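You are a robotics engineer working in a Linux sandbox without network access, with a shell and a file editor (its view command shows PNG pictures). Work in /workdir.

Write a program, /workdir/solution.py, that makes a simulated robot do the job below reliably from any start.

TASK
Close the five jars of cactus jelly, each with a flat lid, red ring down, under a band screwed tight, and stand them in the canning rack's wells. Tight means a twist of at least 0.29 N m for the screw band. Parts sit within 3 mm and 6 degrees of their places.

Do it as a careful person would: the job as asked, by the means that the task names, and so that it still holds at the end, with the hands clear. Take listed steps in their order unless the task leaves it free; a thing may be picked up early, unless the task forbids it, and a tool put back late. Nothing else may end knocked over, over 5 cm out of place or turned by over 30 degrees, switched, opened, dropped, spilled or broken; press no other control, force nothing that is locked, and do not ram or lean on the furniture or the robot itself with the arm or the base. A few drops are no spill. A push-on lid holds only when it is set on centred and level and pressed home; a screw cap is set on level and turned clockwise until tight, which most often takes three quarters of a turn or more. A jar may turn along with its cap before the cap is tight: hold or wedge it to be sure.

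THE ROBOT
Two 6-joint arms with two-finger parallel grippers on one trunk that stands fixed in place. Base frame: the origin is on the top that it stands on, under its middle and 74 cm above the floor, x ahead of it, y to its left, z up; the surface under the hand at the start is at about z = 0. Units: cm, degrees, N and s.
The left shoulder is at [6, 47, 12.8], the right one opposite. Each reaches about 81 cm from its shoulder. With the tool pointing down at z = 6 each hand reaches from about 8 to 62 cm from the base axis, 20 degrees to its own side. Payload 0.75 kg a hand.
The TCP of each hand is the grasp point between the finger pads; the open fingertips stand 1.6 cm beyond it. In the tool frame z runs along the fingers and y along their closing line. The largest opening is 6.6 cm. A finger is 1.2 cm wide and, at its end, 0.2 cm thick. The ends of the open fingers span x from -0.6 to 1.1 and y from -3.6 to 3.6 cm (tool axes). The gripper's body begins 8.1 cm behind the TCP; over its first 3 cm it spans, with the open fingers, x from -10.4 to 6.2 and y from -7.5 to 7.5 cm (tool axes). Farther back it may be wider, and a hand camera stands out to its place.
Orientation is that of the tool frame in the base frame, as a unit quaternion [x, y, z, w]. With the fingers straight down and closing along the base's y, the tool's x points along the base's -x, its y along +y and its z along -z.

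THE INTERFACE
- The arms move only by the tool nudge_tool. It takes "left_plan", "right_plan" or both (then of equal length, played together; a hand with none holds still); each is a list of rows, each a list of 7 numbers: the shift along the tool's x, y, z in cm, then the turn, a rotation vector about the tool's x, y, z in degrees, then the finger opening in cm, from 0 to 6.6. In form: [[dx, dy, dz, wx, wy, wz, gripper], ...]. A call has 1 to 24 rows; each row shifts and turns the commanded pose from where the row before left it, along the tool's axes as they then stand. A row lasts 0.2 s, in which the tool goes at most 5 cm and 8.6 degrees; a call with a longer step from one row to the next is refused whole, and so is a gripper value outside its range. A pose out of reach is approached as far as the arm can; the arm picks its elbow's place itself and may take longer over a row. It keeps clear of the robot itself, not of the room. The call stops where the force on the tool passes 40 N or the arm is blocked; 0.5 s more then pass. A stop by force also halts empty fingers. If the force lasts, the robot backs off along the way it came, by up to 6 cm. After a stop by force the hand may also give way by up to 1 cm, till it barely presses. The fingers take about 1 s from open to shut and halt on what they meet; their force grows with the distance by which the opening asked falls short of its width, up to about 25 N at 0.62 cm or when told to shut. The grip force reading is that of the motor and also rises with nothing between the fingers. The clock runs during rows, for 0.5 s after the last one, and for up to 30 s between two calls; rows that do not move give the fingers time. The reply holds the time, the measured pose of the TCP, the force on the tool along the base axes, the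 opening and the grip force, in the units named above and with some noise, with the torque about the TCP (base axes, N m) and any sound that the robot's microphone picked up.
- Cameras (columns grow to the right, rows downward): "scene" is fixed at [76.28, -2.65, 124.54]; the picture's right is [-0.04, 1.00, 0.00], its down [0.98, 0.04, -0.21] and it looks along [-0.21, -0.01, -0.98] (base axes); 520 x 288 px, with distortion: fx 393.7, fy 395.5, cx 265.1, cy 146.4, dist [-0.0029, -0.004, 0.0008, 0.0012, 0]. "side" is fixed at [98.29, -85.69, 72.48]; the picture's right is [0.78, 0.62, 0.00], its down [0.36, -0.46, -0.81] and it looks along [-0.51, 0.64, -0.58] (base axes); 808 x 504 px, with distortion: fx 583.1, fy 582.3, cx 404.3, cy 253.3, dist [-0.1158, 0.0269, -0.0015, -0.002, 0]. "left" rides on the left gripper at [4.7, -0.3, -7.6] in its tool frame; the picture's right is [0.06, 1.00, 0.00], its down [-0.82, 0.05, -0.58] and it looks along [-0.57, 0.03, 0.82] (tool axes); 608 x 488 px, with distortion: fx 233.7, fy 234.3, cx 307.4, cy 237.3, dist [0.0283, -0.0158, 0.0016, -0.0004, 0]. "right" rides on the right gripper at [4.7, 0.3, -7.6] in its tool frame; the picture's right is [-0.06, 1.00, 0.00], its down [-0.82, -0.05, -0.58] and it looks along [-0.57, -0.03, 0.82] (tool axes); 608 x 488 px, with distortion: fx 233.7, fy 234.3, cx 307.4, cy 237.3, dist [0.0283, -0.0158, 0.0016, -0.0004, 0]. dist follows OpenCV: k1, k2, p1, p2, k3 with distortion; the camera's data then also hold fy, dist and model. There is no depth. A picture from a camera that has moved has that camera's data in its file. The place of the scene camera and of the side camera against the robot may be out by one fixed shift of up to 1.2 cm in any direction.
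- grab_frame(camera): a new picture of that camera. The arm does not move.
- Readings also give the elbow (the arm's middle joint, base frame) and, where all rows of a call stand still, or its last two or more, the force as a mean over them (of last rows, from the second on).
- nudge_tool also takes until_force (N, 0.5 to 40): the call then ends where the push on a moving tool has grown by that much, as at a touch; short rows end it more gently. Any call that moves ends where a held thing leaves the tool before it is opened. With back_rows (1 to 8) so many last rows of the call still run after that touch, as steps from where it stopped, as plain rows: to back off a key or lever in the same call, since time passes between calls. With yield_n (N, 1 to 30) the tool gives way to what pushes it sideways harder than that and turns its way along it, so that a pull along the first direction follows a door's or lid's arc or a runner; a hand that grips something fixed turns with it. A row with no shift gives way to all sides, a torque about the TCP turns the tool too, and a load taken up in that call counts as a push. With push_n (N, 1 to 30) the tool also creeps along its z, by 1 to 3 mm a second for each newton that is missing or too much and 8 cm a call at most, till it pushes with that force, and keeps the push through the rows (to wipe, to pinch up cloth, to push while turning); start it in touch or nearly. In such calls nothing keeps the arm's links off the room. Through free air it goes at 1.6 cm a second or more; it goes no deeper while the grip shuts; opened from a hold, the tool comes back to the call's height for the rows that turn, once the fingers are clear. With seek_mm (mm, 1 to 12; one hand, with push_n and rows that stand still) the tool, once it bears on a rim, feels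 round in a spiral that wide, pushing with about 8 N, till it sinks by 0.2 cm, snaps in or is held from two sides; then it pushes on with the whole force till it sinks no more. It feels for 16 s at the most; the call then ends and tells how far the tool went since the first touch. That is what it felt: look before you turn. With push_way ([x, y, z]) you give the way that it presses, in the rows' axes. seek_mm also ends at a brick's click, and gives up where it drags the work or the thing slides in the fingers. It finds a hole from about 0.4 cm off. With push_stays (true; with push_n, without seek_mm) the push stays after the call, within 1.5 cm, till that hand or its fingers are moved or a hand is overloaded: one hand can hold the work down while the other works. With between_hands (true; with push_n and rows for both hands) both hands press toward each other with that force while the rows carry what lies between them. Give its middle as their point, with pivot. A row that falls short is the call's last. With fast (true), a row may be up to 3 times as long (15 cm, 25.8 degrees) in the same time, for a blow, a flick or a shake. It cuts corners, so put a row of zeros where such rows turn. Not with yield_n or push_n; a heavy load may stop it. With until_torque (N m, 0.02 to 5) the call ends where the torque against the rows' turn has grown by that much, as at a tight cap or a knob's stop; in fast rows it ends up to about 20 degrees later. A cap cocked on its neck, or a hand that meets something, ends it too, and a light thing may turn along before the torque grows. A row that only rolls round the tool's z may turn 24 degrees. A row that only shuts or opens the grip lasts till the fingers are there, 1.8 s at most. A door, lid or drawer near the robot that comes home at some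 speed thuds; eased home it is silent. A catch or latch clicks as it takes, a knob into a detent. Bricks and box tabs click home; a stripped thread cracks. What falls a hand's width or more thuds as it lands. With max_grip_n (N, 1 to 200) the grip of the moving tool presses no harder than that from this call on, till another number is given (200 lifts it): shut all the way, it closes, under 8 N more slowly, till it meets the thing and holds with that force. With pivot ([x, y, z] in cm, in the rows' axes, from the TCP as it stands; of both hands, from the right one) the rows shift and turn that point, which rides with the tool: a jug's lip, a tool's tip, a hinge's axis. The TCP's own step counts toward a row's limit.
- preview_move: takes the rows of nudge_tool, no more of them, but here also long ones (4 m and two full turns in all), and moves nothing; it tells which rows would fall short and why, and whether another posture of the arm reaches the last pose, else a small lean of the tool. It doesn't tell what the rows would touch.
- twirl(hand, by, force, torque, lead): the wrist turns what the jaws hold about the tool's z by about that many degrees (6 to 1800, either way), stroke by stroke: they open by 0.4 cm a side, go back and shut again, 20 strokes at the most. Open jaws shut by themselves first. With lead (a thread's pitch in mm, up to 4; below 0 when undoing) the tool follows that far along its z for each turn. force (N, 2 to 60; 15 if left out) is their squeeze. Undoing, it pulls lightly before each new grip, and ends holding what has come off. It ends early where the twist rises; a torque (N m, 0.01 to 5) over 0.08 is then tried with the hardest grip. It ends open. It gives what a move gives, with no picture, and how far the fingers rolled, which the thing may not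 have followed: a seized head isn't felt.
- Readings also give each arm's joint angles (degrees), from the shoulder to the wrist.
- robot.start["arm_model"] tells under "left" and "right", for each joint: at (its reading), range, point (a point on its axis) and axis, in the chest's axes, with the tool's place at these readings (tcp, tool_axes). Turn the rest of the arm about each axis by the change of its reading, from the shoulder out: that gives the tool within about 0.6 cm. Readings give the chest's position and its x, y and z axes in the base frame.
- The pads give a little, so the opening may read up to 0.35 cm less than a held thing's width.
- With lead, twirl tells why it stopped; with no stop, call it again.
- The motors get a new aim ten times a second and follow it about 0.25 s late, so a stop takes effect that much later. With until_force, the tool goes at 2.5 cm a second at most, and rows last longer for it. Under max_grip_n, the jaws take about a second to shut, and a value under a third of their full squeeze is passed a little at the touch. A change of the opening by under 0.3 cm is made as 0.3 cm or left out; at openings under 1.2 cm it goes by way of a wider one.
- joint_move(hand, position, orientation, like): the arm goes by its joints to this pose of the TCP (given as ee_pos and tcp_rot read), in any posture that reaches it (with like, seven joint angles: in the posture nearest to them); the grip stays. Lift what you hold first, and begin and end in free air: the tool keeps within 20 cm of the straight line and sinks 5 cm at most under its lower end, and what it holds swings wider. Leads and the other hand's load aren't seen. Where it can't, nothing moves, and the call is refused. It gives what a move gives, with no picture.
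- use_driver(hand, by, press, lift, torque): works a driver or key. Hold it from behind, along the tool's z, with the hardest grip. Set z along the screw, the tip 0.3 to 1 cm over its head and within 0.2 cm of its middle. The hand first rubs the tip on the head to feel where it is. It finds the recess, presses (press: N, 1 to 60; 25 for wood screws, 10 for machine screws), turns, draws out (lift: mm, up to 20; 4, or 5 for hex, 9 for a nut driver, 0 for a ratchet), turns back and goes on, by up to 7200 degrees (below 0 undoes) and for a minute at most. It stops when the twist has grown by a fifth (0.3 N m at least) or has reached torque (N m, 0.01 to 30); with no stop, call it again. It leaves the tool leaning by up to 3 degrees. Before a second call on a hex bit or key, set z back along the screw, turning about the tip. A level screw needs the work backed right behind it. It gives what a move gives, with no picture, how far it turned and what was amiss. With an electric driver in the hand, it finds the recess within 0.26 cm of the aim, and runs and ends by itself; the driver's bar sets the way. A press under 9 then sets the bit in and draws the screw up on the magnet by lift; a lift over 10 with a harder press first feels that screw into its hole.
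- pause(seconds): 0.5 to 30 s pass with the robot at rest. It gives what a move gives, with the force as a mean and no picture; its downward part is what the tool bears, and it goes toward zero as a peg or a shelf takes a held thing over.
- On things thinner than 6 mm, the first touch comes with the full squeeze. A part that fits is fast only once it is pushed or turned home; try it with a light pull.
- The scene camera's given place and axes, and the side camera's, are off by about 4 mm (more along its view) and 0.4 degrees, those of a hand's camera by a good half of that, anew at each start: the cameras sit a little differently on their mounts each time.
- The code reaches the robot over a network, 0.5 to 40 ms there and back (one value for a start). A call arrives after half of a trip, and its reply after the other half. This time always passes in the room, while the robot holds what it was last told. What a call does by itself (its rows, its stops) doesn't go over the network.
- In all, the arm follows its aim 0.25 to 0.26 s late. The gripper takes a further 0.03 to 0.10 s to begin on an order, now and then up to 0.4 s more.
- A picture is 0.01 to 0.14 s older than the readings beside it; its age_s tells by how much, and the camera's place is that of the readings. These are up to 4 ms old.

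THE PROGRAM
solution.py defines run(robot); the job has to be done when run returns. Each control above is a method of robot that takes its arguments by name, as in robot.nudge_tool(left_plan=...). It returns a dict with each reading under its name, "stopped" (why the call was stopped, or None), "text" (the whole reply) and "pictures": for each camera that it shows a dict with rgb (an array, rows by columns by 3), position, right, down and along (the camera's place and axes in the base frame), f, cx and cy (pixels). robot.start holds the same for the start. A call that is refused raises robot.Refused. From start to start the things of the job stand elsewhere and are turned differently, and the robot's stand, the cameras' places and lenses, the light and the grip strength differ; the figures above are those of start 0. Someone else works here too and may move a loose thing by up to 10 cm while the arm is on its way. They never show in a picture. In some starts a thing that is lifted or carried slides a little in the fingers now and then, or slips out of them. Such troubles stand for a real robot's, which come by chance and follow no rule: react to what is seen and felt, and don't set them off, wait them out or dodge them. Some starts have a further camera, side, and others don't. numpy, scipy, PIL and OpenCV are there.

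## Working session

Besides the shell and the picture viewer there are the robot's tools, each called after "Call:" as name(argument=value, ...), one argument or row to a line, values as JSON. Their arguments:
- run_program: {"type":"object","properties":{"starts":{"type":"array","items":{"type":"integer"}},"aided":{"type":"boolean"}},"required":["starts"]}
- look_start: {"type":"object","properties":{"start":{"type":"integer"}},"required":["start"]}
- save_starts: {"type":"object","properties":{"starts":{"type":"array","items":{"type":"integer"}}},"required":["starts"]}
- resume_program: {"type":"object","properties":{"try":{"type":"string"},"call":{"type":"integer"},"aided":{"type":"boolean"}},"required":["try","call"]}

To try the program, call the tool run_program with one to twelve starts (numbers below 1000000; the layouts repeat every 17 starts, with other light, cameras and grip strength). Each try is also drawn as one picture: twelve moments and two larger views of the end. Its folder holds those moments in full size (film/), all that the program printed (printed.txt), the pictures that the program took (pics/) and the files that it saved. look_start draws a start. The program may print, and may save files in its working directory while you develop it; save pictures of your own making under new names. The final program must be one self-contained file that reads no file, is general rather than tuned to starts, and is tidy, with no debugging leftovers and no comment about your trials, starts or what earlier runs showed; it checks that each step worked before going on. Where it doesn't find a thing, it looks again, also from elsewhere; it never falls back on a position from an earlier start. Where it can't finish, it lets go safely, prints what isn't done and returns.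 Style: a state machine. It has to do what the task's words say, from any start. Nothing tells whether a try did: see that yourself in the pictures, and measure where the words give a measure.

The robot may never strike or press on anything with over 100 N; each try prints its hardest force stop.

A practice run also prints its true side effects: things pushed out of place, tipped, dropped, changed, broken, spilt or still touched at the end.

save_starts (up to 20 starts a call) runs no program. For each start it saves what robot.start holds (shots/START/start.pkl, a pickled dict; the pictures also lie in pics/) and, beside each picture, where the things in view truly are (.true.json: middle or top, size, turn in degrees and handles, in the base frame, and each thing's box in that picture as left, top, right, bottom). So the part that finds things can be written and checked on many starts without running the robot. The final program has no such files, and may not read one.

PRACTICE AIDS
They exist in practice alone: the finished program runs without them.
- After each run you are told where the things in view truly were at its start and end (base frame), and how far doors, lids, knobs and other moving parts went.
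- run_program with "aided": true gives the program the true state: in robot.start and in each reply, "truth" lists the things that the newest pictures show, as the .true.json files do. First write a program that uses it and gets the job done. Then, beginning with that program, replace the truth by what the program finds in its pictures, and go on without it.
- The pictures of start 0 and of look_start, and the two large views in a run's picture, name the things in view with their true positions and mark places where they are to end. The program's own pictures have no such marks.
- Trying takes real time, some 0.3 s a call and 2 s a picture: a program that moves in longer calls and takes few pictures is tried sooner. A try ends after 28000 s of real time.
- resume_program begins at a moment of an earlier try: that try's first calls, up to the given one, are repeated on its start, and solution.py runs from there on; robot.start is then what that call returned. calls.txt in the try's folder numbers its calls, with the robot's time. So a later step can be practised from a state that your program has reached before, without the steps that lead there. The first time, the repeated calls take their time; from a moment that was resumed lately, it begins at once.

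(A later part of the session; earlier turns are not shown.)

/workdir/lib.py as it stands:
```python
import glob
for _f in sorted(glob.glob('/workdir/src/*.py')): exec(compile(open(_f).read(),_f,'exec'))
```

```bash
cd /workdir && sed -n 400,800p src/f_job.py; cat e5.py
```

```text
            return [grip for pitch in pitches for grip in neck_grips(arm.facing(jar.centre) + self.change, pitch)]

        arm.open()
        jar = self.best_grip(arm, self.waiting_jars(), grips)[0]
        shot = arm.view(jar.centre, 18, 22, yaw=self.change)
        self.notice(shot, ("jar",))
        jar, grip = self.best_grip(arm, [self.examine(shot, self.room.at(jar))], grips)
        arm.travel(PAD, jar.centre + grip.offset - 3 * grip.ahead + 3 * UP, grip.r)
        jar = self.examine(arm.look(), jar, 1.2)
        arm.put(PAD, jar.centre + grip.offset - 2 * grip.ahead, step=1.0, exact=0.08)
        arm.put(PAD, jar.centre + grip.offset, step=0.5)
        if arm.fingers(5.6) < 6.1:
            raise Trouble("the fingers have missed the jar's neck")
        self.room.forget(jar)
        arm.hold(Part("jar", jar.centre), JAR_WEIGHT)
        arm.shift(3 * UP, step=1.0)
        self.check_hold(arm)
        return partial(self.bring_jar, arm)

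    def bring_jar(self, arm):
        closed = arm.held.kind == "closed jar"
        self.set_down(arm, self.station)
        self.work = self.room.learn(Work(self.station + JAR_HEIGHT * UP, closed))
        self.setbacks *= closed
        return self.inspect_station

    # ------------------------------------------------------------ closing it

    def inspect_station(self):
        """Sees how far the jar in work has got, and whether the last part sits right."""
        arm, jar = self.make_way_for(self.left), self.work
        if not arm.held:
            arm.open()
        top, shot = self.top_of_work(arm)
        off, rise = apart(top.centre, jar.centre), top.centre[2] - jar.centre[2]
        if KINDS.index(top.kind) > KINDS.index(jar.top):
            self.setbacks = 0
        jar.top, held = top.kind, arm.held and arm.held.kind
        if top.kind == "jar":
            jar.centre = top.centre
            return {None: self.take_lid, "lid": self.set_lid}.get(held, self.put_aside)
        if top.kind == "lid":
            if off > 3 or rise < 0.3 and off < 0.8:
                jar.centre, off = at_height(top.centre, jar.centre[2]), 0.0
            if off < 0.3 and top.lean < 4:
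                return {None: self.take_band, "band": self.set_band}.get(held, self.put_aside)
            return self.put_aside if held else partial(self.take_lid, top)
        if held:
            return self.put_aside
        bare = colour_shares(shot, top.centre, top.normal, [0.6, 1.4, 2.1])[0] > 0.3
        if not jar.strokes and (bare or top.lean > 6 or 0.8 < off < 3):
            return partial(self.take_band, top)
        jar.centre = at_height(top.centre, jar.centre[2])
        return self.take_closed_jar if jar.tight and rise < 0.75 else partial(self.tighten, top)

    def choose(self, kind, part, grips):
        """The given part, or else the loose one nearest to the station, and a grip on it."""
        self.make_way_for(self.left).open()
        if part is None and not self.loose(kind):
            self.search(self.left)
        parts = [part] if part else sorted(self.loose(kind), key=lambda part: apart(part.centre, self.station))
        return self.best_grip(self.left, parts, grips, self.under(part))

    def under(self, part):
        """The jar that a part lies on, if any."""
        return [self.work] if part and self.work and apart(part.centre, self.work.centre) < 4 else []

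    def recheck(self, part, reach=2.5):
        """Looks at a lid or band from where the hand is. One that lies on the jar is not a loose part."""
        shot = self.left.look()
        if self.under(part):
            found = locate(shot, part.kind, part.centre, part.normal, 1.2, 0.8, 8.0)
            return found if seen_well(found) else part
        return self.examine(shot, part, reach)

    def take_lid(self, lid=None):
        def grips(lid):
            """A lid that lies askew on the jar is best taken from the side where it stands out."""
            normal, height = lid.normal if lid.lean > 4 else UP, max(lid.centre[2] - self.room.floor(lid.centre), 0.36)
            if self.under(lid):
                yield from lid_grips(bearing(self.work.centre - lid.centre), normal, height)
            yield from lid_grips(arm.facing(lid.centre) + self.change, normal, 0.36 if self.under(lid) else height)

        arm = self.left
        lid, grip = self.choose("lid", lid, grips)
        arm.travel(CORNER, lid.centre - 1.5 * grip.ahead + 3.4 * UP, grip.r)
        lid = self.recheck(lid)
        grip = self.best_grip(arm, [lid], grips, self.under(lid))[1]
        arm.put(CORNER, lid.centre + grip.offset - 1.2 * grip.ahead, grip.r, step=1.2, exact=0.07)
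        lid = self.recheck(lid, 1.2)
        arm.put(CORNER, lid.centre + grip.offset, step=0.4, exact=0.1)
        arm.fingers(LID_OPENING)
        if not arm.gripping:
            log("w", arm.width)  # DEV
            raise Trouble("the fingers have missed the lid")
        self.room.forget(lid)
        arm.hold(lid)
        arm.shift(3 * UP, step=1.0)
        self.check_hold(arm)
        return self.set_lid if self.work else self.next_step

    def over_jar(self, kind, height, short=0.0):
        """Brings the held part over the jar, which shows a top of this kind, till its own top is this much higher."""
        arm, top = self.left, self.work.centre
        r = self.carrying_attitude(arm, top)
        arm.travel(arm.held.centre, top + (height() + 3.0) * UP + 1.5 * cross(r[:, 1], UP), r, exact=0.2)
        found = locate(self.check_hold(arm), kind, top, UP, 1.0, 0.4, 2.0)
        log("under it", found.centre - top, "q %.2f %.2f" % (found.quality, found.shown))  # DEV
        if not seen_well(found):
            raise Trouble("the jar is not where it was")
        self.work.centre = at_height(found.centre, top[2])
        top = self.work.centre - short * cross(r[:, 1], UP)
        arm.put(arm.held.centre, top + (height() + 1.0) * UP, levelled(arm.aim[1], arm.held), step=1.0, exact=0.06)
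        arm.put(arm.held.centre, top + height() * UP, step=0.35, exact=0.06)

    def set_lid(self):
        """A lid may stay between the opened fingers; they then wipe it off on the jar's rim."""
        def hangs():
            shot = arm.look()
            guess = lid.moved(*shot.tool)
            found = locate(shot, "lid", guess.centre, guess.normal, 0.8, 0.5, 10.0)
            return seen_well(found) and size(found.centre - guess.centre) < 1.1

        arm = self.left
        self.over_jar("jar", lambda: (arm.held.centre - CORNER) @ arm.held.normal + 0.17, short=0.08)
        lid, back = arm.held, cross(UP, arm.aim[1][:, 1])
        arm.let_go()
        arm.shift(2.0 * UP, step=0.7)
        if hangs():
            log("wipe")  # DEV
            for way in (-2.5 * UP, 0.5 * back - 0.3 * UP, back, 3.5 * UP):
                arm.shift(way, step=size(way) / 5, learn=False)
            if hangs():
                arm.fingers(LID_OPENING)
                arm.held = lid
                raise Trouble("the lid has stayed in the fingers")
        return self.inspect_station

    def take_band(self, band=None, then=None):
        def grips(band):
            return band_grips(arm.facing(band.centre) + self.change, band.normal)

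        arm = self.left
        band, grip = self.choose("band", band, grips)
        arm.travel(CORNER, band.centre + 4.5 * UP + grip.ahead, grip.r)
        band = self.recheck(band)
        arm.opening = 2.6
        grip = self.best_grip(arm, [band], grips, self.under(band))[1]
        arm.travel(PAD, band.centre + grip.offset + 2 * band.normal, grip.r, (band, *self.under(band)), exact=0.12)
        arm.put(PAD, band.centre + grip.offset, step=0.6, exact=0.08)
        if not 0.4 < arm.fingers(0.0) < 1.3:
            log("w", arm.width)  # DEV
            raise Trouble("the fingers have missed the band's wall")
        self.room.forget(band)
        arm.hold(band)
        arm.shift(3 * UP, step=1.0)
        self.check_hold(arm)
        return then or (self.inspect_station if self.under(band) else self.set_band)

    def set_band(self):
        arm = self.left
        self.over_jar("lid", lambda: 1.2)
        arm.let_go(2.0)
        arm.shift(3 * UP, step=1.0)
        return self.inspect_station

    def tighten(self, band):
        """One stroke of the wrist, with the fingertips pressed on the band's flange."""
        jar = self.work
        if jar.strokes > 7:
            raise Trouble("the band does not get tight")
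        stroke = Stroke(self.left, band, self.free_twists)
        stroke.press()
        jar.strokes += 1
        jar.tight = stroke.turn(jar.strokes == 1, 28.0 if jar.strokes < 4 else 32.0)
        return self.inspect_station

    # ------------------------------------------------------------ standing it in the rack

    def take_closed_jar(self):
        cost, well, arm, pitch = self.best_order(self.work.foot, self.gaps_in_rack())
        log("plan", "%.2f" % cost, well, arm.hand, pitch)  # DEV
        self.make_way_for(arm).open()
        self.check_rack(arm, well)
        band = locate(arm.view(self.work.centre, 17, 40), "band", self.work.centre + (CLOSED_HEIGHT - JAR_HEIGHT) * UP, UP, 2.5, 0.8, 2.0)
        tell(self, "closed", band)  # DEV
        if not seen_well(band):
            raise Trouble("the closed jar is not where it was")
        jar, grip = self.best_grip(arm, [Part("closed jar", band.centre)], lambda jar: body_grips(
            arm.facing(jar.centre), pitch), (self.work, self.room.rack), BERTH)
        at, aside = jar.centre + grip.offset, grip.r[:, 1]
        arm.travel(CORNER, at - 3.5 * grip.ahead + 2 * UP, grip.r, [self.work])
        arm.put(CORNER, at - 1.5 * grip.ahead, step=1.0, exact=0.08)
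        seen = locate(arm.look(), "closed jar", jar.centre, UP, 0.8, 0.5, 2.0); log("side", seen.centre - jar.centre, seen.normal, seen.quality, seen.shown)  # DEV
        arm.put(CORNER, at, step=0.3)
        edge, tip = jar.foot + BULK["jar"][0] * grip.ahead, turn(aside, HANGING_LEAN)
        arm.put(CORNER, edge + turn(aside, HANGING_LEAN + 3) @ (at - edge), step=0.25, learn=False)
        if arm.fingers(5.7) < 6.3:
            log("w", arm.width)  # DEV
            raise Trouble("the fingers have missed the closed jar")
        self.room.forget(self.work)
        self.work = None
        arm.hold(jar.moved(edge - tip @ edge, tip), JAR_WEIGHT)
        arm.shift(0.8 * UP, step=0.4)
        self.check_hold(arm)
        return partial(self.stow, arm, well, pitch)

    def check_rack(self, arm, well):
        """Measures the rack from where the hand will come to this well; if it has been moved, finds it again."""
        room, free = self.room, [k for k in range(WELLS) if k not in self.stowed]
        shot = arm.view(wells_of(room.rack)[well], 19, 35, yaw=self.change)
        for jar in self.stowed.values():
            shot.hide(jar.outline(), 3)
        wells = wells_in(shot, room.rack, free)
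        if well not in wells:
            self.move_rack(find_rack(arm.view(at_height(room.rack.origin, WELL_HEIGHT), 30, 20), room.rack, 11.0))
            raise Trouble("the well is not where it was")
        before = wells_of(room.rack)[well]  # DEV
        self.move_rack(rack_through({k: ring.centre for k, ring in wells.items()},
                                    [ring.quality * (2 if k == well else 1) for k, ring in wells.items()], room.rack))
        log("well", well, wells_of(room.rack)[well], "moved", wells_of(room.rack)[well] - before, "own", wells[well].centre - wells_of(room.rack)[well], {k: round(float(w.quality), 2) for k, w in wells.items()})  # DEV

    def move_rack(self, rack):
        self.room.rack = rack
        for well, jar in self.stowed.items():
            jar.centre = self.jar_in(well).centre

    def stow(self, arm, well, pitch):
        """The jar goes into its ring leaning as it hangs, and is righted as it sinks."""
        ring = wells_of(self.room.rack)[well]
        held, arm.held = arm.held, None
        grip = self.best_grip(arm, [self.jar_in(well)], lambda jar: body_grips(arm.facing(ring), pitch, True), [self.room.rack])[1]
        arm.held, ahead, aside = held, grip.ahead, grip.r[:, 1]

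        def pose(depth, lean):
            """Below the entry lean the hand turns no further: the ring swivels the jar between the fingers."""
            axis, r = turn(aside, max(lean, ENTRY_LEAN)) @ UP, grip.r
            r = swing(r @ arm.held.normal, axis) @ r
            return CORNER, ring + turn(aside, min(lean - ENTRY_LEAN, 0)) @ (r @ (CORNER - arm.held.foot) - depth * axis), r

        arm.travel(*pose(-4.0, HANGING_LEAN - 2))
        shot = self.check_hold(arm)
        seen = locate(shot, "well", ring, UP, 0.8, 0.5, 1.0); log("ring", seen.centre - ring, "%.2f %.2f" % (seen.quality, seen.shown))  # DEV
        arm.put(*pose(-1.3, ENTRY_LEAN), step=0.7, spin_step=1.5, exact=0.07)
        self.check_hold(arm)
        log("foot", arm.carried.foot - ring)  # DEV
        arm.put(*pose(1.2, ENTRY_LEAN), step=0.4, learn=False)
        log("F", arm.read("contact_force"))  # DEV
        self.check_hold(arm)
        log("foot", arm.carried.foot - ring)  # DEV
        if arm.carried.foot[2] > ring[2] - 0.3 or apart(arm.carried.foot, ring) > 1.2:
            raise Trouble("the jar has not gone into its ring")
        arm.put(*pose(2.2, ENTRY_LEAN / 2), step=0.3, learn=False)
        arm.load = 0.0
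        arm.put(*pose(2.8, 1.0), step=0.3, learn=False)
        tell(self, "down", arm.carried, True); log("F", arm.read("contact_force"))  # DEV
        arm.let_go()
        self.work = self.room.learn(Work(at_height(ring, RACK_FLOOR + JAR_HEIGHT), closed=True))
        arm.shift(-1.0 * ahead - 0.3 * UP, step=0.3, learn=False)
        arm.shift(-2.0 * ahead + 1.0 * UP, step=0.7)
        return self.inspect_closed_jar

    def inspect_closed_jar(self):
        """Sees whether the closed jar stands in a well, where it was let go; then looks over the station for the next."""
        band = self.top_of_work(self.busy)[0]
        self.work.centre = band.centre - (CLOSED_HEIGHT - JAR_HEIGHT) * UP
        for well in range(WELLS):
            gap = band.centre - self.jar_in(well).centre
            if size(gap[:2]) < 1.0 and abs(gap[2]) < 0.5 and band.lean < 6:
                self.stowed[well] = self.room.learn(self.jar_in(well))
                self.work, self.setbacks = None, 0
                if len(self.stowed) < WELLS:
                    self.notice(self.busy.view(self.station, 26, 20), ("lid", "band"))
                return self.next_step
        if band.lean > 6:
            raise Trouble("the closed jar stands askew")
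        return self.take_closed_jar

    # ------------------------------------------------------------ troubles, and the end

    def recover(self, trouble):
        print("Trouble:", trouble)
        self.troubles, self.setbacks = self.troubles + 1, self.setbacks + 1
        if HALT: return None  # DEV
        if self.troubles > MOST_TROUBLES + 3 or self.setbacks > MOST_SETBACKS + 3:
            for arm in self.arms:
                arm.release()
            return self.report
        return self.regroup

    def regroup(self):
        """Gets the hands clear, finds out what they still hold, and picks the job up from there."""
        for arm in self.arms:
            if arm.held and not arm.gripping:
                if arm.held.kind == "closed jar":
                    foot = arm.carried.foot
                    self.work = self.room.learn(Work(at_height(foot, self.room.floor(foot) + JAR_HEIGHT), closed=True))
                arm.held, arm.load = None, 0.0
            arm.withdraw()
        given_up = self.troubles > MOST_TROUBLES or self.setbacks > MOST_SETBACKS
        for arm in self.arms:
            if arm.load:
                return partial(self.bring_jar, arm)
        if self.left.held and (given_up or self.setbacks > 3):
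            return self.put_aside
        if given_up:
            return self.finish
        if self.station is None:
            return self.survey
        return self.inspect_closed_jar if self.work and self.work.tight else self.take_stock

    def take_stock(self):
        if self.work:
            self.work.top = self.top_of_work(self.make_way_for(self.left))[0].kind
        for arm in self.arms:
            self.search(arm)
        return self.next_step

    def finish(self):
        if self.left.held:
            self.put_aside()
        for arm in (self.busy, *self.arms):
            arm.park()
        return self.report

    def report(self):
        undone = WELLS - len(self.stowed)
        print(f"Not done: {undone} of the jars do not stand closed in the rack." if undone else "All jars stand closed in the rack.")


class Stroke:
    """Turns a band by friction: the open fingertips press on its flange while the wrist rolls."""

    FIRST, LAST, LIGHT = -162.0, 160.0, 18.0

    def __init__(self, arm, band, free_twists):
        self.arm, self.centre, self.yaw, self.free_twists = arm, band.centre, arm.facing(band.centre), free_twists
        self.roll, self.force = self.FIRST, 0.0
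        self.shift, self.tilt, self.miss = np.zeros((3, 3))

    def command(self, roll, force):
        arm, r = self.arm, to_matrix(self.tilt) @ attitude(self.yaw, 0.0, roll)
        near = arm.q + np.eye(6)[5] * (self.roll - roll) * np.sign(arm.model.axes[5, 2])
        q = arm.model.solve(self.centre + self.shift - r @ PRESS_POINT, r, near, PRESS_POINT)[0]
        return q + arm.lead(q, np.array([0, 1, 1, 0, 0, 0]) * min(force / 4, 1), force)

    def step(self, by, force):
        """Rolls on, then trims the pose by what is felt. Gives the twist against the roll."""
        arm, count = self.arm, max(2, int(abs(by) / 8) + 1)
        commands = [self.command(self.roll + by * k / count, self.force + (force - self.force) * k / count) for k in range(1, count + 1)]
        arm.send(commands + commands[-1:] * 3)
        self.roll, self.force = self.roll + by, force
        (p, r), torque = arm.pose, arm.read("ft_torque")
        self.miss = p + r @ PRESS_POINT - self.centre
        self.tilt += 0.3 * r[:, 0] * (torque @ r[:, 0])
        self.shift = np.r_[self.shift[:2] - 0.3 * self.miss[:2], self.miss[2]]
        log("  roll %4d %2d" % (self.roll, force), "e", self.miss, "F", arm.read("contact_force"), "T", torque @ r, angles(self))  # DEV
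        return -float(torque @ r[:, 2])

    def press(self):
        arm, r = self.arm, attitude(self.yaw, 0.0, self.FIRST)
        arm.travel(PRESS_POINT, self.centre + 3 * UP, r, exact=0.15)
        band = locate(arm.look(), "band", self.centre, UP, 1.0, 0.5, 3.0)
        log("band", band.centre - self.centre, band.quality)  # DEV
        if not seen_well(band):
            raise Trouble("the band is not where it was")
        self.centre = band.centre
        arm.fingers(PRESS_OPENING)
        arm.put(PRESS_POINT, self.centre + 0.6 * UP, step=0.8, exact=0.06)
        arm.put(PRESS_POINT, self.centre, step=0.2, learn=False)
        self.step(0, 8.0)
        self.step(0, self.LIGHT)

    def turn(self, first, force):
        """Tells whether the band is tight. Where it gets stiff, the hand goes on in short steps and presses harder."""
        stiff = []
        while self.roll < self.LAST and size(self.miss[:2]) < 0.65 and len(stiff) < 10:
            twist = self.step(min(10 if stiff else 30, self.LAST - self.roll), force if stiff else self.LIGHT)
            if first and self.roll < self.FIRST + 130:
                self.free_twists.append(twist)
            else:
                twist -= np.median(self.free_twists or 0.12)
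                stiff = [*stiff, twist] if twist > 0.12 else []
            if len(stiff) > 3 and np.median(stiff[-4:]) > TIGHT + 0.05:
                break
        self.step(0, 0.0)
        self.arm.put(PRESS_POINT, self.centre + 3 * UP, attitude(self.yaw, 0.0, self.roll), step=1.0)
        log("twists", np.array(stiff), np.median(self.free_twists or 0.12))  # DEV
        return len(stiff) > 3 and np.median(stiff[-4:]) > TIGHT


def run(robot):
    job = Job(robot)
    job.run(job.survey)
from lib import *
def go(job,trials,hand='right',pitch=55):
    arm=job.make_way_for(getattr(job,hand)); LINK[0]=job.link; arm.open()
    def state(tag,jar,lean=0):
        F=arm.read('contact_force'); w=arm.width; f=float(arm.read('finger_force')); p,rr=arm.pose
        sh=arm.look(); t=nearest_true(job.link,'jelly jar',jar.centre-4.8*UP)
        c=p+rr@CORNER-jar.foot
        tip=turn(rr[:,1],t['tilt']); n=tip@UP
        guess=Part('closed jar',np.array(t['centre'])-t0+jar.foot+4.8*UP+5.22*n,n)
        s=locate(sh,'closed jar',guess.centre,guess.normal,0.6,0.4,3.0); d=p+rr@CORNER-s.foot; hh=d@s.normal
        log('  %-6s a %.2f y %.2f h %.2f w %.2f f %.0f'%(tag,-c@ah,c@rr[:,1],c[2],w,f),'F',(F@np.array([ah,UP]).T).round(0),'jar %.1f %.1f %.1f'%tuple((np.array(t['centre'])-t0)@np.array([ah,rr[:,1],UP]).T),t['tilt'],t['yaw'],'| seen a %.2f y %.2f h %.2f lean %.0f q %.2f'%(-(d-hh*s.normal)@ah,d@rr[:,1],hh,s.lean,s.quality))
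        return hh-c[2]
    for h0,x,steps in trials:
        band=locate(arm.view(job.work.centre,17,40),'band',job.work.centre+0.42*UP,UP,2.5,0.8,2.0)
        t0=np.array(nearest_true(job.link,'jelly jar',band.centre-4.8*UP)['centre'])
        jar=Part('closed jar',band.centre); job.work.centre=band.centre-0.42*UP
        yaw=arm.facing(jar.centre); r=attitude(yaw,pitch); ah=heading(yaw); aside=r[:,1]
        log('== trial',h0,x,band.centre)
        at=jar.foot+h0*UP-0.78*ah
        arm.travel(CORNER,at+2*UP-3.5*ah,r,[job.work])
        arm.put(CORNER,at-1.5*ah,step=1.0,exact=0.08); state('before',jar)
        arm.put(CORNER,at+x*ah+0.3*x*UP,step=0.3); state('touch',jar)
        bias=arm.bias.copy()
        for dh,f in steps:
            arm.load=-f
            arm.put(CORNER,at+x*ah-dh*UP,step=0.15); state('down%d'%f,jar)
        arm.fingers(5.7); state('shut',jar)
        arm.bias=bias; arm.aim=arm.pose; arm.hold(jar,4.0)
        try:
            arm.shift(1.5*UP,step=0.4); state('lift',jar)
            job.link.call('pause',seconds=6); state('wait',jar)
            arm.shift(-1.5*UP,step=0.4,learn=False); arm.load=0; arm.shift(0*UP,learn=False); state('set',jar)
        except Trouble as t:
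            log('Trouble',t); break
        arm.let_go(); state('open',jar)
        for k in range(3):
            arm.load=-4*k
            arm.shift(-0.6*ah-0.3*UP,step=0.2,learn=False); state('wipe',jar)
        arm.load=0
        arm.shift(-2*ah+2*UP)
    raise SystemExit
```

```bash
cd /workdir && cat ld.py t22.py && ls runs | tail -20 && for s in 1 2 3 5 6 8; do echo "== $s"; grep -E "Trouble|! stop" runs/062_start$s/log.txt | cut -c1-110 | head -24; done
```

```text
from lib import *; import builtins; print=builtins.print
import glob,json,os
def folder(run): return sorted(glob.glob('/workdir/runs/%s*'%run))[0]
def job_of(run,call=None):
    d=folder(run); calls=sorted(int(f.split('_')[-1][:-4]) for f in glob.glob(d+'/state_*.pkl'))
    return pickle.load(open(d+'/state_%d.pkl'%(calls[-1] if call is None else call),'rb'))[0]
def shots_of(run,job=None):
    """count -> shot"""
    d=folder(run); out={}
    pics=[f for f in sorted(glob.glob(d+'/pics/*.png'),key=lambda f:int(os.path.basename(f).split('_')[0])) if not os.path.basename(f).startswith('000_')]
    grabs=[int(l.split()[0]) for l in open(d+'/calls.txt') if 'grab_frame' in l][-len(pics):]
    by=dict(zip(grabs,pics))
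    for count,hand,origin,axes,tool,q,width,focal,middle,dist,held in pickle.load(open(d+'/shots.pkl','rb')):
        if count not in by: continue
        f=by[count]; assert hand in f,(f,hand)
        sh=Shot(dict(rgb=cv2.imread(f)[...,::-1],position=origin,right=axes[0],down=axes[1],along=axes[2],f=focal[0],fy=focal[1],cx=middle[0],cy=middle[1],dist=dist))
        sh.tool,sh.q,sh.hand,sh.width,sh.file=tool,q,hand,width,f; sh.held=held and Part(*held)
        sh.hide_fingers(*tool,width)
        if job: getattr(job,hand).place(sh)
        out[count]=sh
    return out
def canvas(sh,zoom=1): return cv2.resize(np.ascontiguousarray(sh.image[...,::-1]).astype(np.uint8),None,fx=zoom,fy=zoom,interpolation=cv2.INTER_CUBIC)
def dots(im,sh,pts,zoom=1,col=(0,255,0)):
    for p in (sh.project(pts)+.5)*zoom-.5:
        if np.abs(p).max()<5000: cv2.circle(im,(int(p[0]*16),int(p[1]*16)),20,col,-1,8,4)
def sheet(ims,cols,name='w/a.png'):
    H=max(i.shape[0] for i in ims);W=max(i.shape[1] for i in ims)
    out=np.zeros((H*((len(ims)+cols-1)//cols),W*cols,3),np.uint8)
    for k,i in enumerate(ims): out[k//cols*H:k//cols*H+i.shape[0],k%cols*W:k%cols*W+i.shape[1]]=i
    cv2.imwrite('/workdir/'+name,out)
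from ld import *
import sys
ims=[]
for spec in sys.argv[2:]:
    run,calls=spec.split(':'); S=shots_of(run)
    for c in calls.split(','):
        sh=S[int(c)]; im=canvas(sh)
        if sh.held: draw(sh,sh.held.kind,sh.held.moved(*sh.tool),im)
        cv2.putText(im,run+':'+c,(3,14),0,0.5,(0,255,0),1); ims.append(im)
sheet(ims,int(sys.argv[1]))
058_start1
058_start11
058_start15
058_start4
058_start7
059_start1
060_start1
061_start1
062_start1
062_start2
062_start3
062_start5
062_start6
062_start8
063_start1
063_start6
064_start1
065_start1
066_start1
067_start1
== 1
329   ! stop 329 ['right_ee_pos: [39.68, 10.94, 12.32]', 'right_contact_force: [-0.4, -0.2, -0.2]', 'right_gri
329 Trouble: stopped in row 4 (right hand): the held thing left the tool
335 Trouble: the jar in work is not seen
339 Trouble: the jar in work is not seen
343 Trouble: the jar in work is not seen
405 Trouble: the jar in work is not seen
409 Trouble: the jar in work is not seen
413 Trouble: the jar in work is not seen
417 Trouble: the jar in work is not seen
481 Trouble: the fingers have missed the lid
533 Trouble: the fingers have missed the lid
580   ! stop 580 ['left_ee_pos: [44.21, 12.07, 12.96]', 'left_contact_force: [0.4, -1.2, 0.8]', 'left_gripper_
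580 Trouble: stopped in row 15 (left hand): the held thing left the tool
630 Trouble: the fingers have missed the lid
680 Trouble: the fingers have missed the lid
727   ! stop 727 ['left_ee_pos: [62.86, 22.66, 3.34]', 'left_contact_force: [5.8, -1.0, 1.0]', 'left_gripper_w
727 Trouble: stopped in row 1 (left hand): the held thing left the tool
765 Trouble: the lid is not where it was
836   ! stop 836 ['left_ee_pos: [51.95, 24.23, 9.7]', 'left_contact_force: [-4.0, 2.1, -0.2]', 'left_gripper_w
836 Trouble: stopped in row 1 (left hand): the force on the tool passed its limit at 47 N (the readings are fr
878   ! stop 878 ['left_ee_pos: [52.32, 28.97, 6.97]', 'left_contact_force: [2.3, -1.5, 2.2]', 'left_gripper_w
878 Trouble: stopped in row 8 (left hand): the force on the tool passed its limit at 40 N (the readings are fr
1076   ! stop 1076 ['right_ee_pos: [40.16, 11.01, 12.0]', 'right_contact_force: [-0.7, 0.8, 0.5]', 'right_grip
1076 Trouble: stopped in row 3 (right hand): the held thing left the tool
== 2
229   ! stop 229 ['right_ee_pos: [59.8, -4.11, 9.36]', 'right_contact_force: [1.4, 0.4, -1.2]', 'right_gripper
229 Trouble: stopped in row 10 (right hand): the held thing left the tool
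236 Trouble: the closed jar stands askew
240 Trouble: the jar in work is not seen
244 Trouble: the jar in work is not seen
437 Trouble: the jar has not gone into its ring
457 Trouble: the well is not where it was
474   ! stop 474 ['right_ee_pos: [43.31, 8.91, 14.54]', 'right_contact_force: [0.6, 0.7, 0.6]', 'right_gripper
474 Trouble: stopped in row 6 (right hand): the held thing left the tool
480 Trouble: the jar in work is not seen
523   ! stop 523 ['right_ee_pos: [44.09, 9.39, 15.13]', 'right_contact_force: [-3.0, -5.7, -1.4]', 'right_grip
523 Trouble: stopped in row 17 (right hand): the held thing left the tool
723 Trouble: the jar has not gone into its ring
== 3
111 Trouble: the jar is not where it was
118 Trouble: the jar is not where it was
127 Trouble: the jar is not where it was
136 Trouble: the jar is not where it was
143   ! stop 143 ['left_ee_pos: [48.8, 23.4, 2.77]', 'left_contact_force: [0.3, 0.4, 1.3]', 'left_gripper_widt
143 Trouble: stopped in row 4 (left hand): the held thing left the tool
158 Trouble: the lid is not where it was
180 Trouble: the lid is not where it was
200 Trouble: the lid is not where it was
212 Trouble: the lid is not where it was
== 5
79   ! stop 79 ['right_ee_pos: [59.87, -30.48, 14.81]', 'right_contact_force: [-2.9, -0.2, -0.7]', 'right_grip
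79 Trouble: stopped in row 5 (right hand): the held thing left the tool
242 Trouble: the closed jar does not sit in the fingers as it should
280 Trouble: the jar has not gone into its ring
369 Trouble: the fingers have missed the lid
452 Trouble: the jar in work is not seen
571 Trouble: the jar is not where it was
732 Trouble: the left hand does not reach [ 46. -21.  14.]
759 Trouble: the left hand does not reach [ 46. -21.  14.]
786 Trouble: the left hand does not reach [ 47. -21.  14.]
814 Trouble: the left hand does not reach [ 46. -21.  14.]
842 Trouble: the left hand does not reach [ 47. -21.  14.]
894 Trouble: the left hand does not reach [ 47. -21.  14.]
919 Trouble: the left hand does not reach [ 46. -21.  14.]
969 Trouble: the left hand does not reach [ 47. -21.  14.]
997 Trouble: the left hand does not reach [ 47. -21.  14.]
1046 Trouble: the left hand does not reach [ 46. -21.  14.]
1071 Trouble: the left hand does not reach [ 47. -21.  14.]
1133 Trouble: the left hand does not reach [ 47. -21.  14.]
1134   ! stop 1134 ['left_ee_pos: [37.57, 12.36, 8.92]', 'left_contact_force: [-0.6, 1.2, -0.7]', 'left_grippe
== 6
113 Trouble: the fingers have missed the lid
469 Trouble: the left hand does not reach [56. -3. 14.]
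493 Trouble: the left hand does not reach [56. -3. 14.]
546 Trouble: the jar is not where it was
947 Trouble: the jar has not gone into its ring
994 Trouble: the left hand does not reach [ 43. -12.  14.]
1013 Trouble: the jar in work is not seen
1017 Trouble: the jar in work is not seen
1082 Trouble: the fingers have missed the lid
1120 Trouble: the lid is not where it was
== 8
195 Trouble: the fingers have missed the band's wall
241 Trouble: the band is not where it was
276 Trouble: the band is not where it was
369 Trouble: the left hand does not reach [63. -7. 14.]
580 Trouble: the left hand does not reach [63. -7. 14.]
610 Trouble: the left hand does not reach [63. -7. 14.]
626 Trouble: the jar in work is not seen
630 Trouble: the jar in work is not seen
809 Trouble: the left hand does not reach [63. -7. 14.]
836 Trouble: the left hand does not reach [63. -7. 14.]
865 Trouble: the left hand does not reach [63. -7. 14.]
890 Trouble: the left hand does not reach [63. -7. 14.]
917 Trouble: the left hand does not reach [63. -7. 14.]
945 Trouble: the left hand does not reach [63. -7. 14.]
974 Trouble: the left hand does not reach [63. -7. 14.]
988 Trouble: the jar in work is not seen
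1059 Trouble: the jar is not where it was
1098 Trouble: the jar is not where it was
1135 Trouble: the jar is not where it was
1175 Trouble: the jar is not where it was
1196   ! stop 1196 ['left_ee_pos: [44.13, 34.72, 2.66]', 'left_contact_force: [4.2, -0.7, 2.1]', 'left_gripper
1196 Trouble: stopped in row 4 (left hand): the force on the tool passed its limit at 42 N (the readings are f
1241   ! stop 1241 ['left_ee_pos: [44.81, 36.02, 2.62]', 'left_contact_force: [5.9, -1.3, 2.4]', 'left_gripper
1241 Trouble: stopped in row 5 (left hand): the force on the tool passed its limit at 40 N (the readings are f
```

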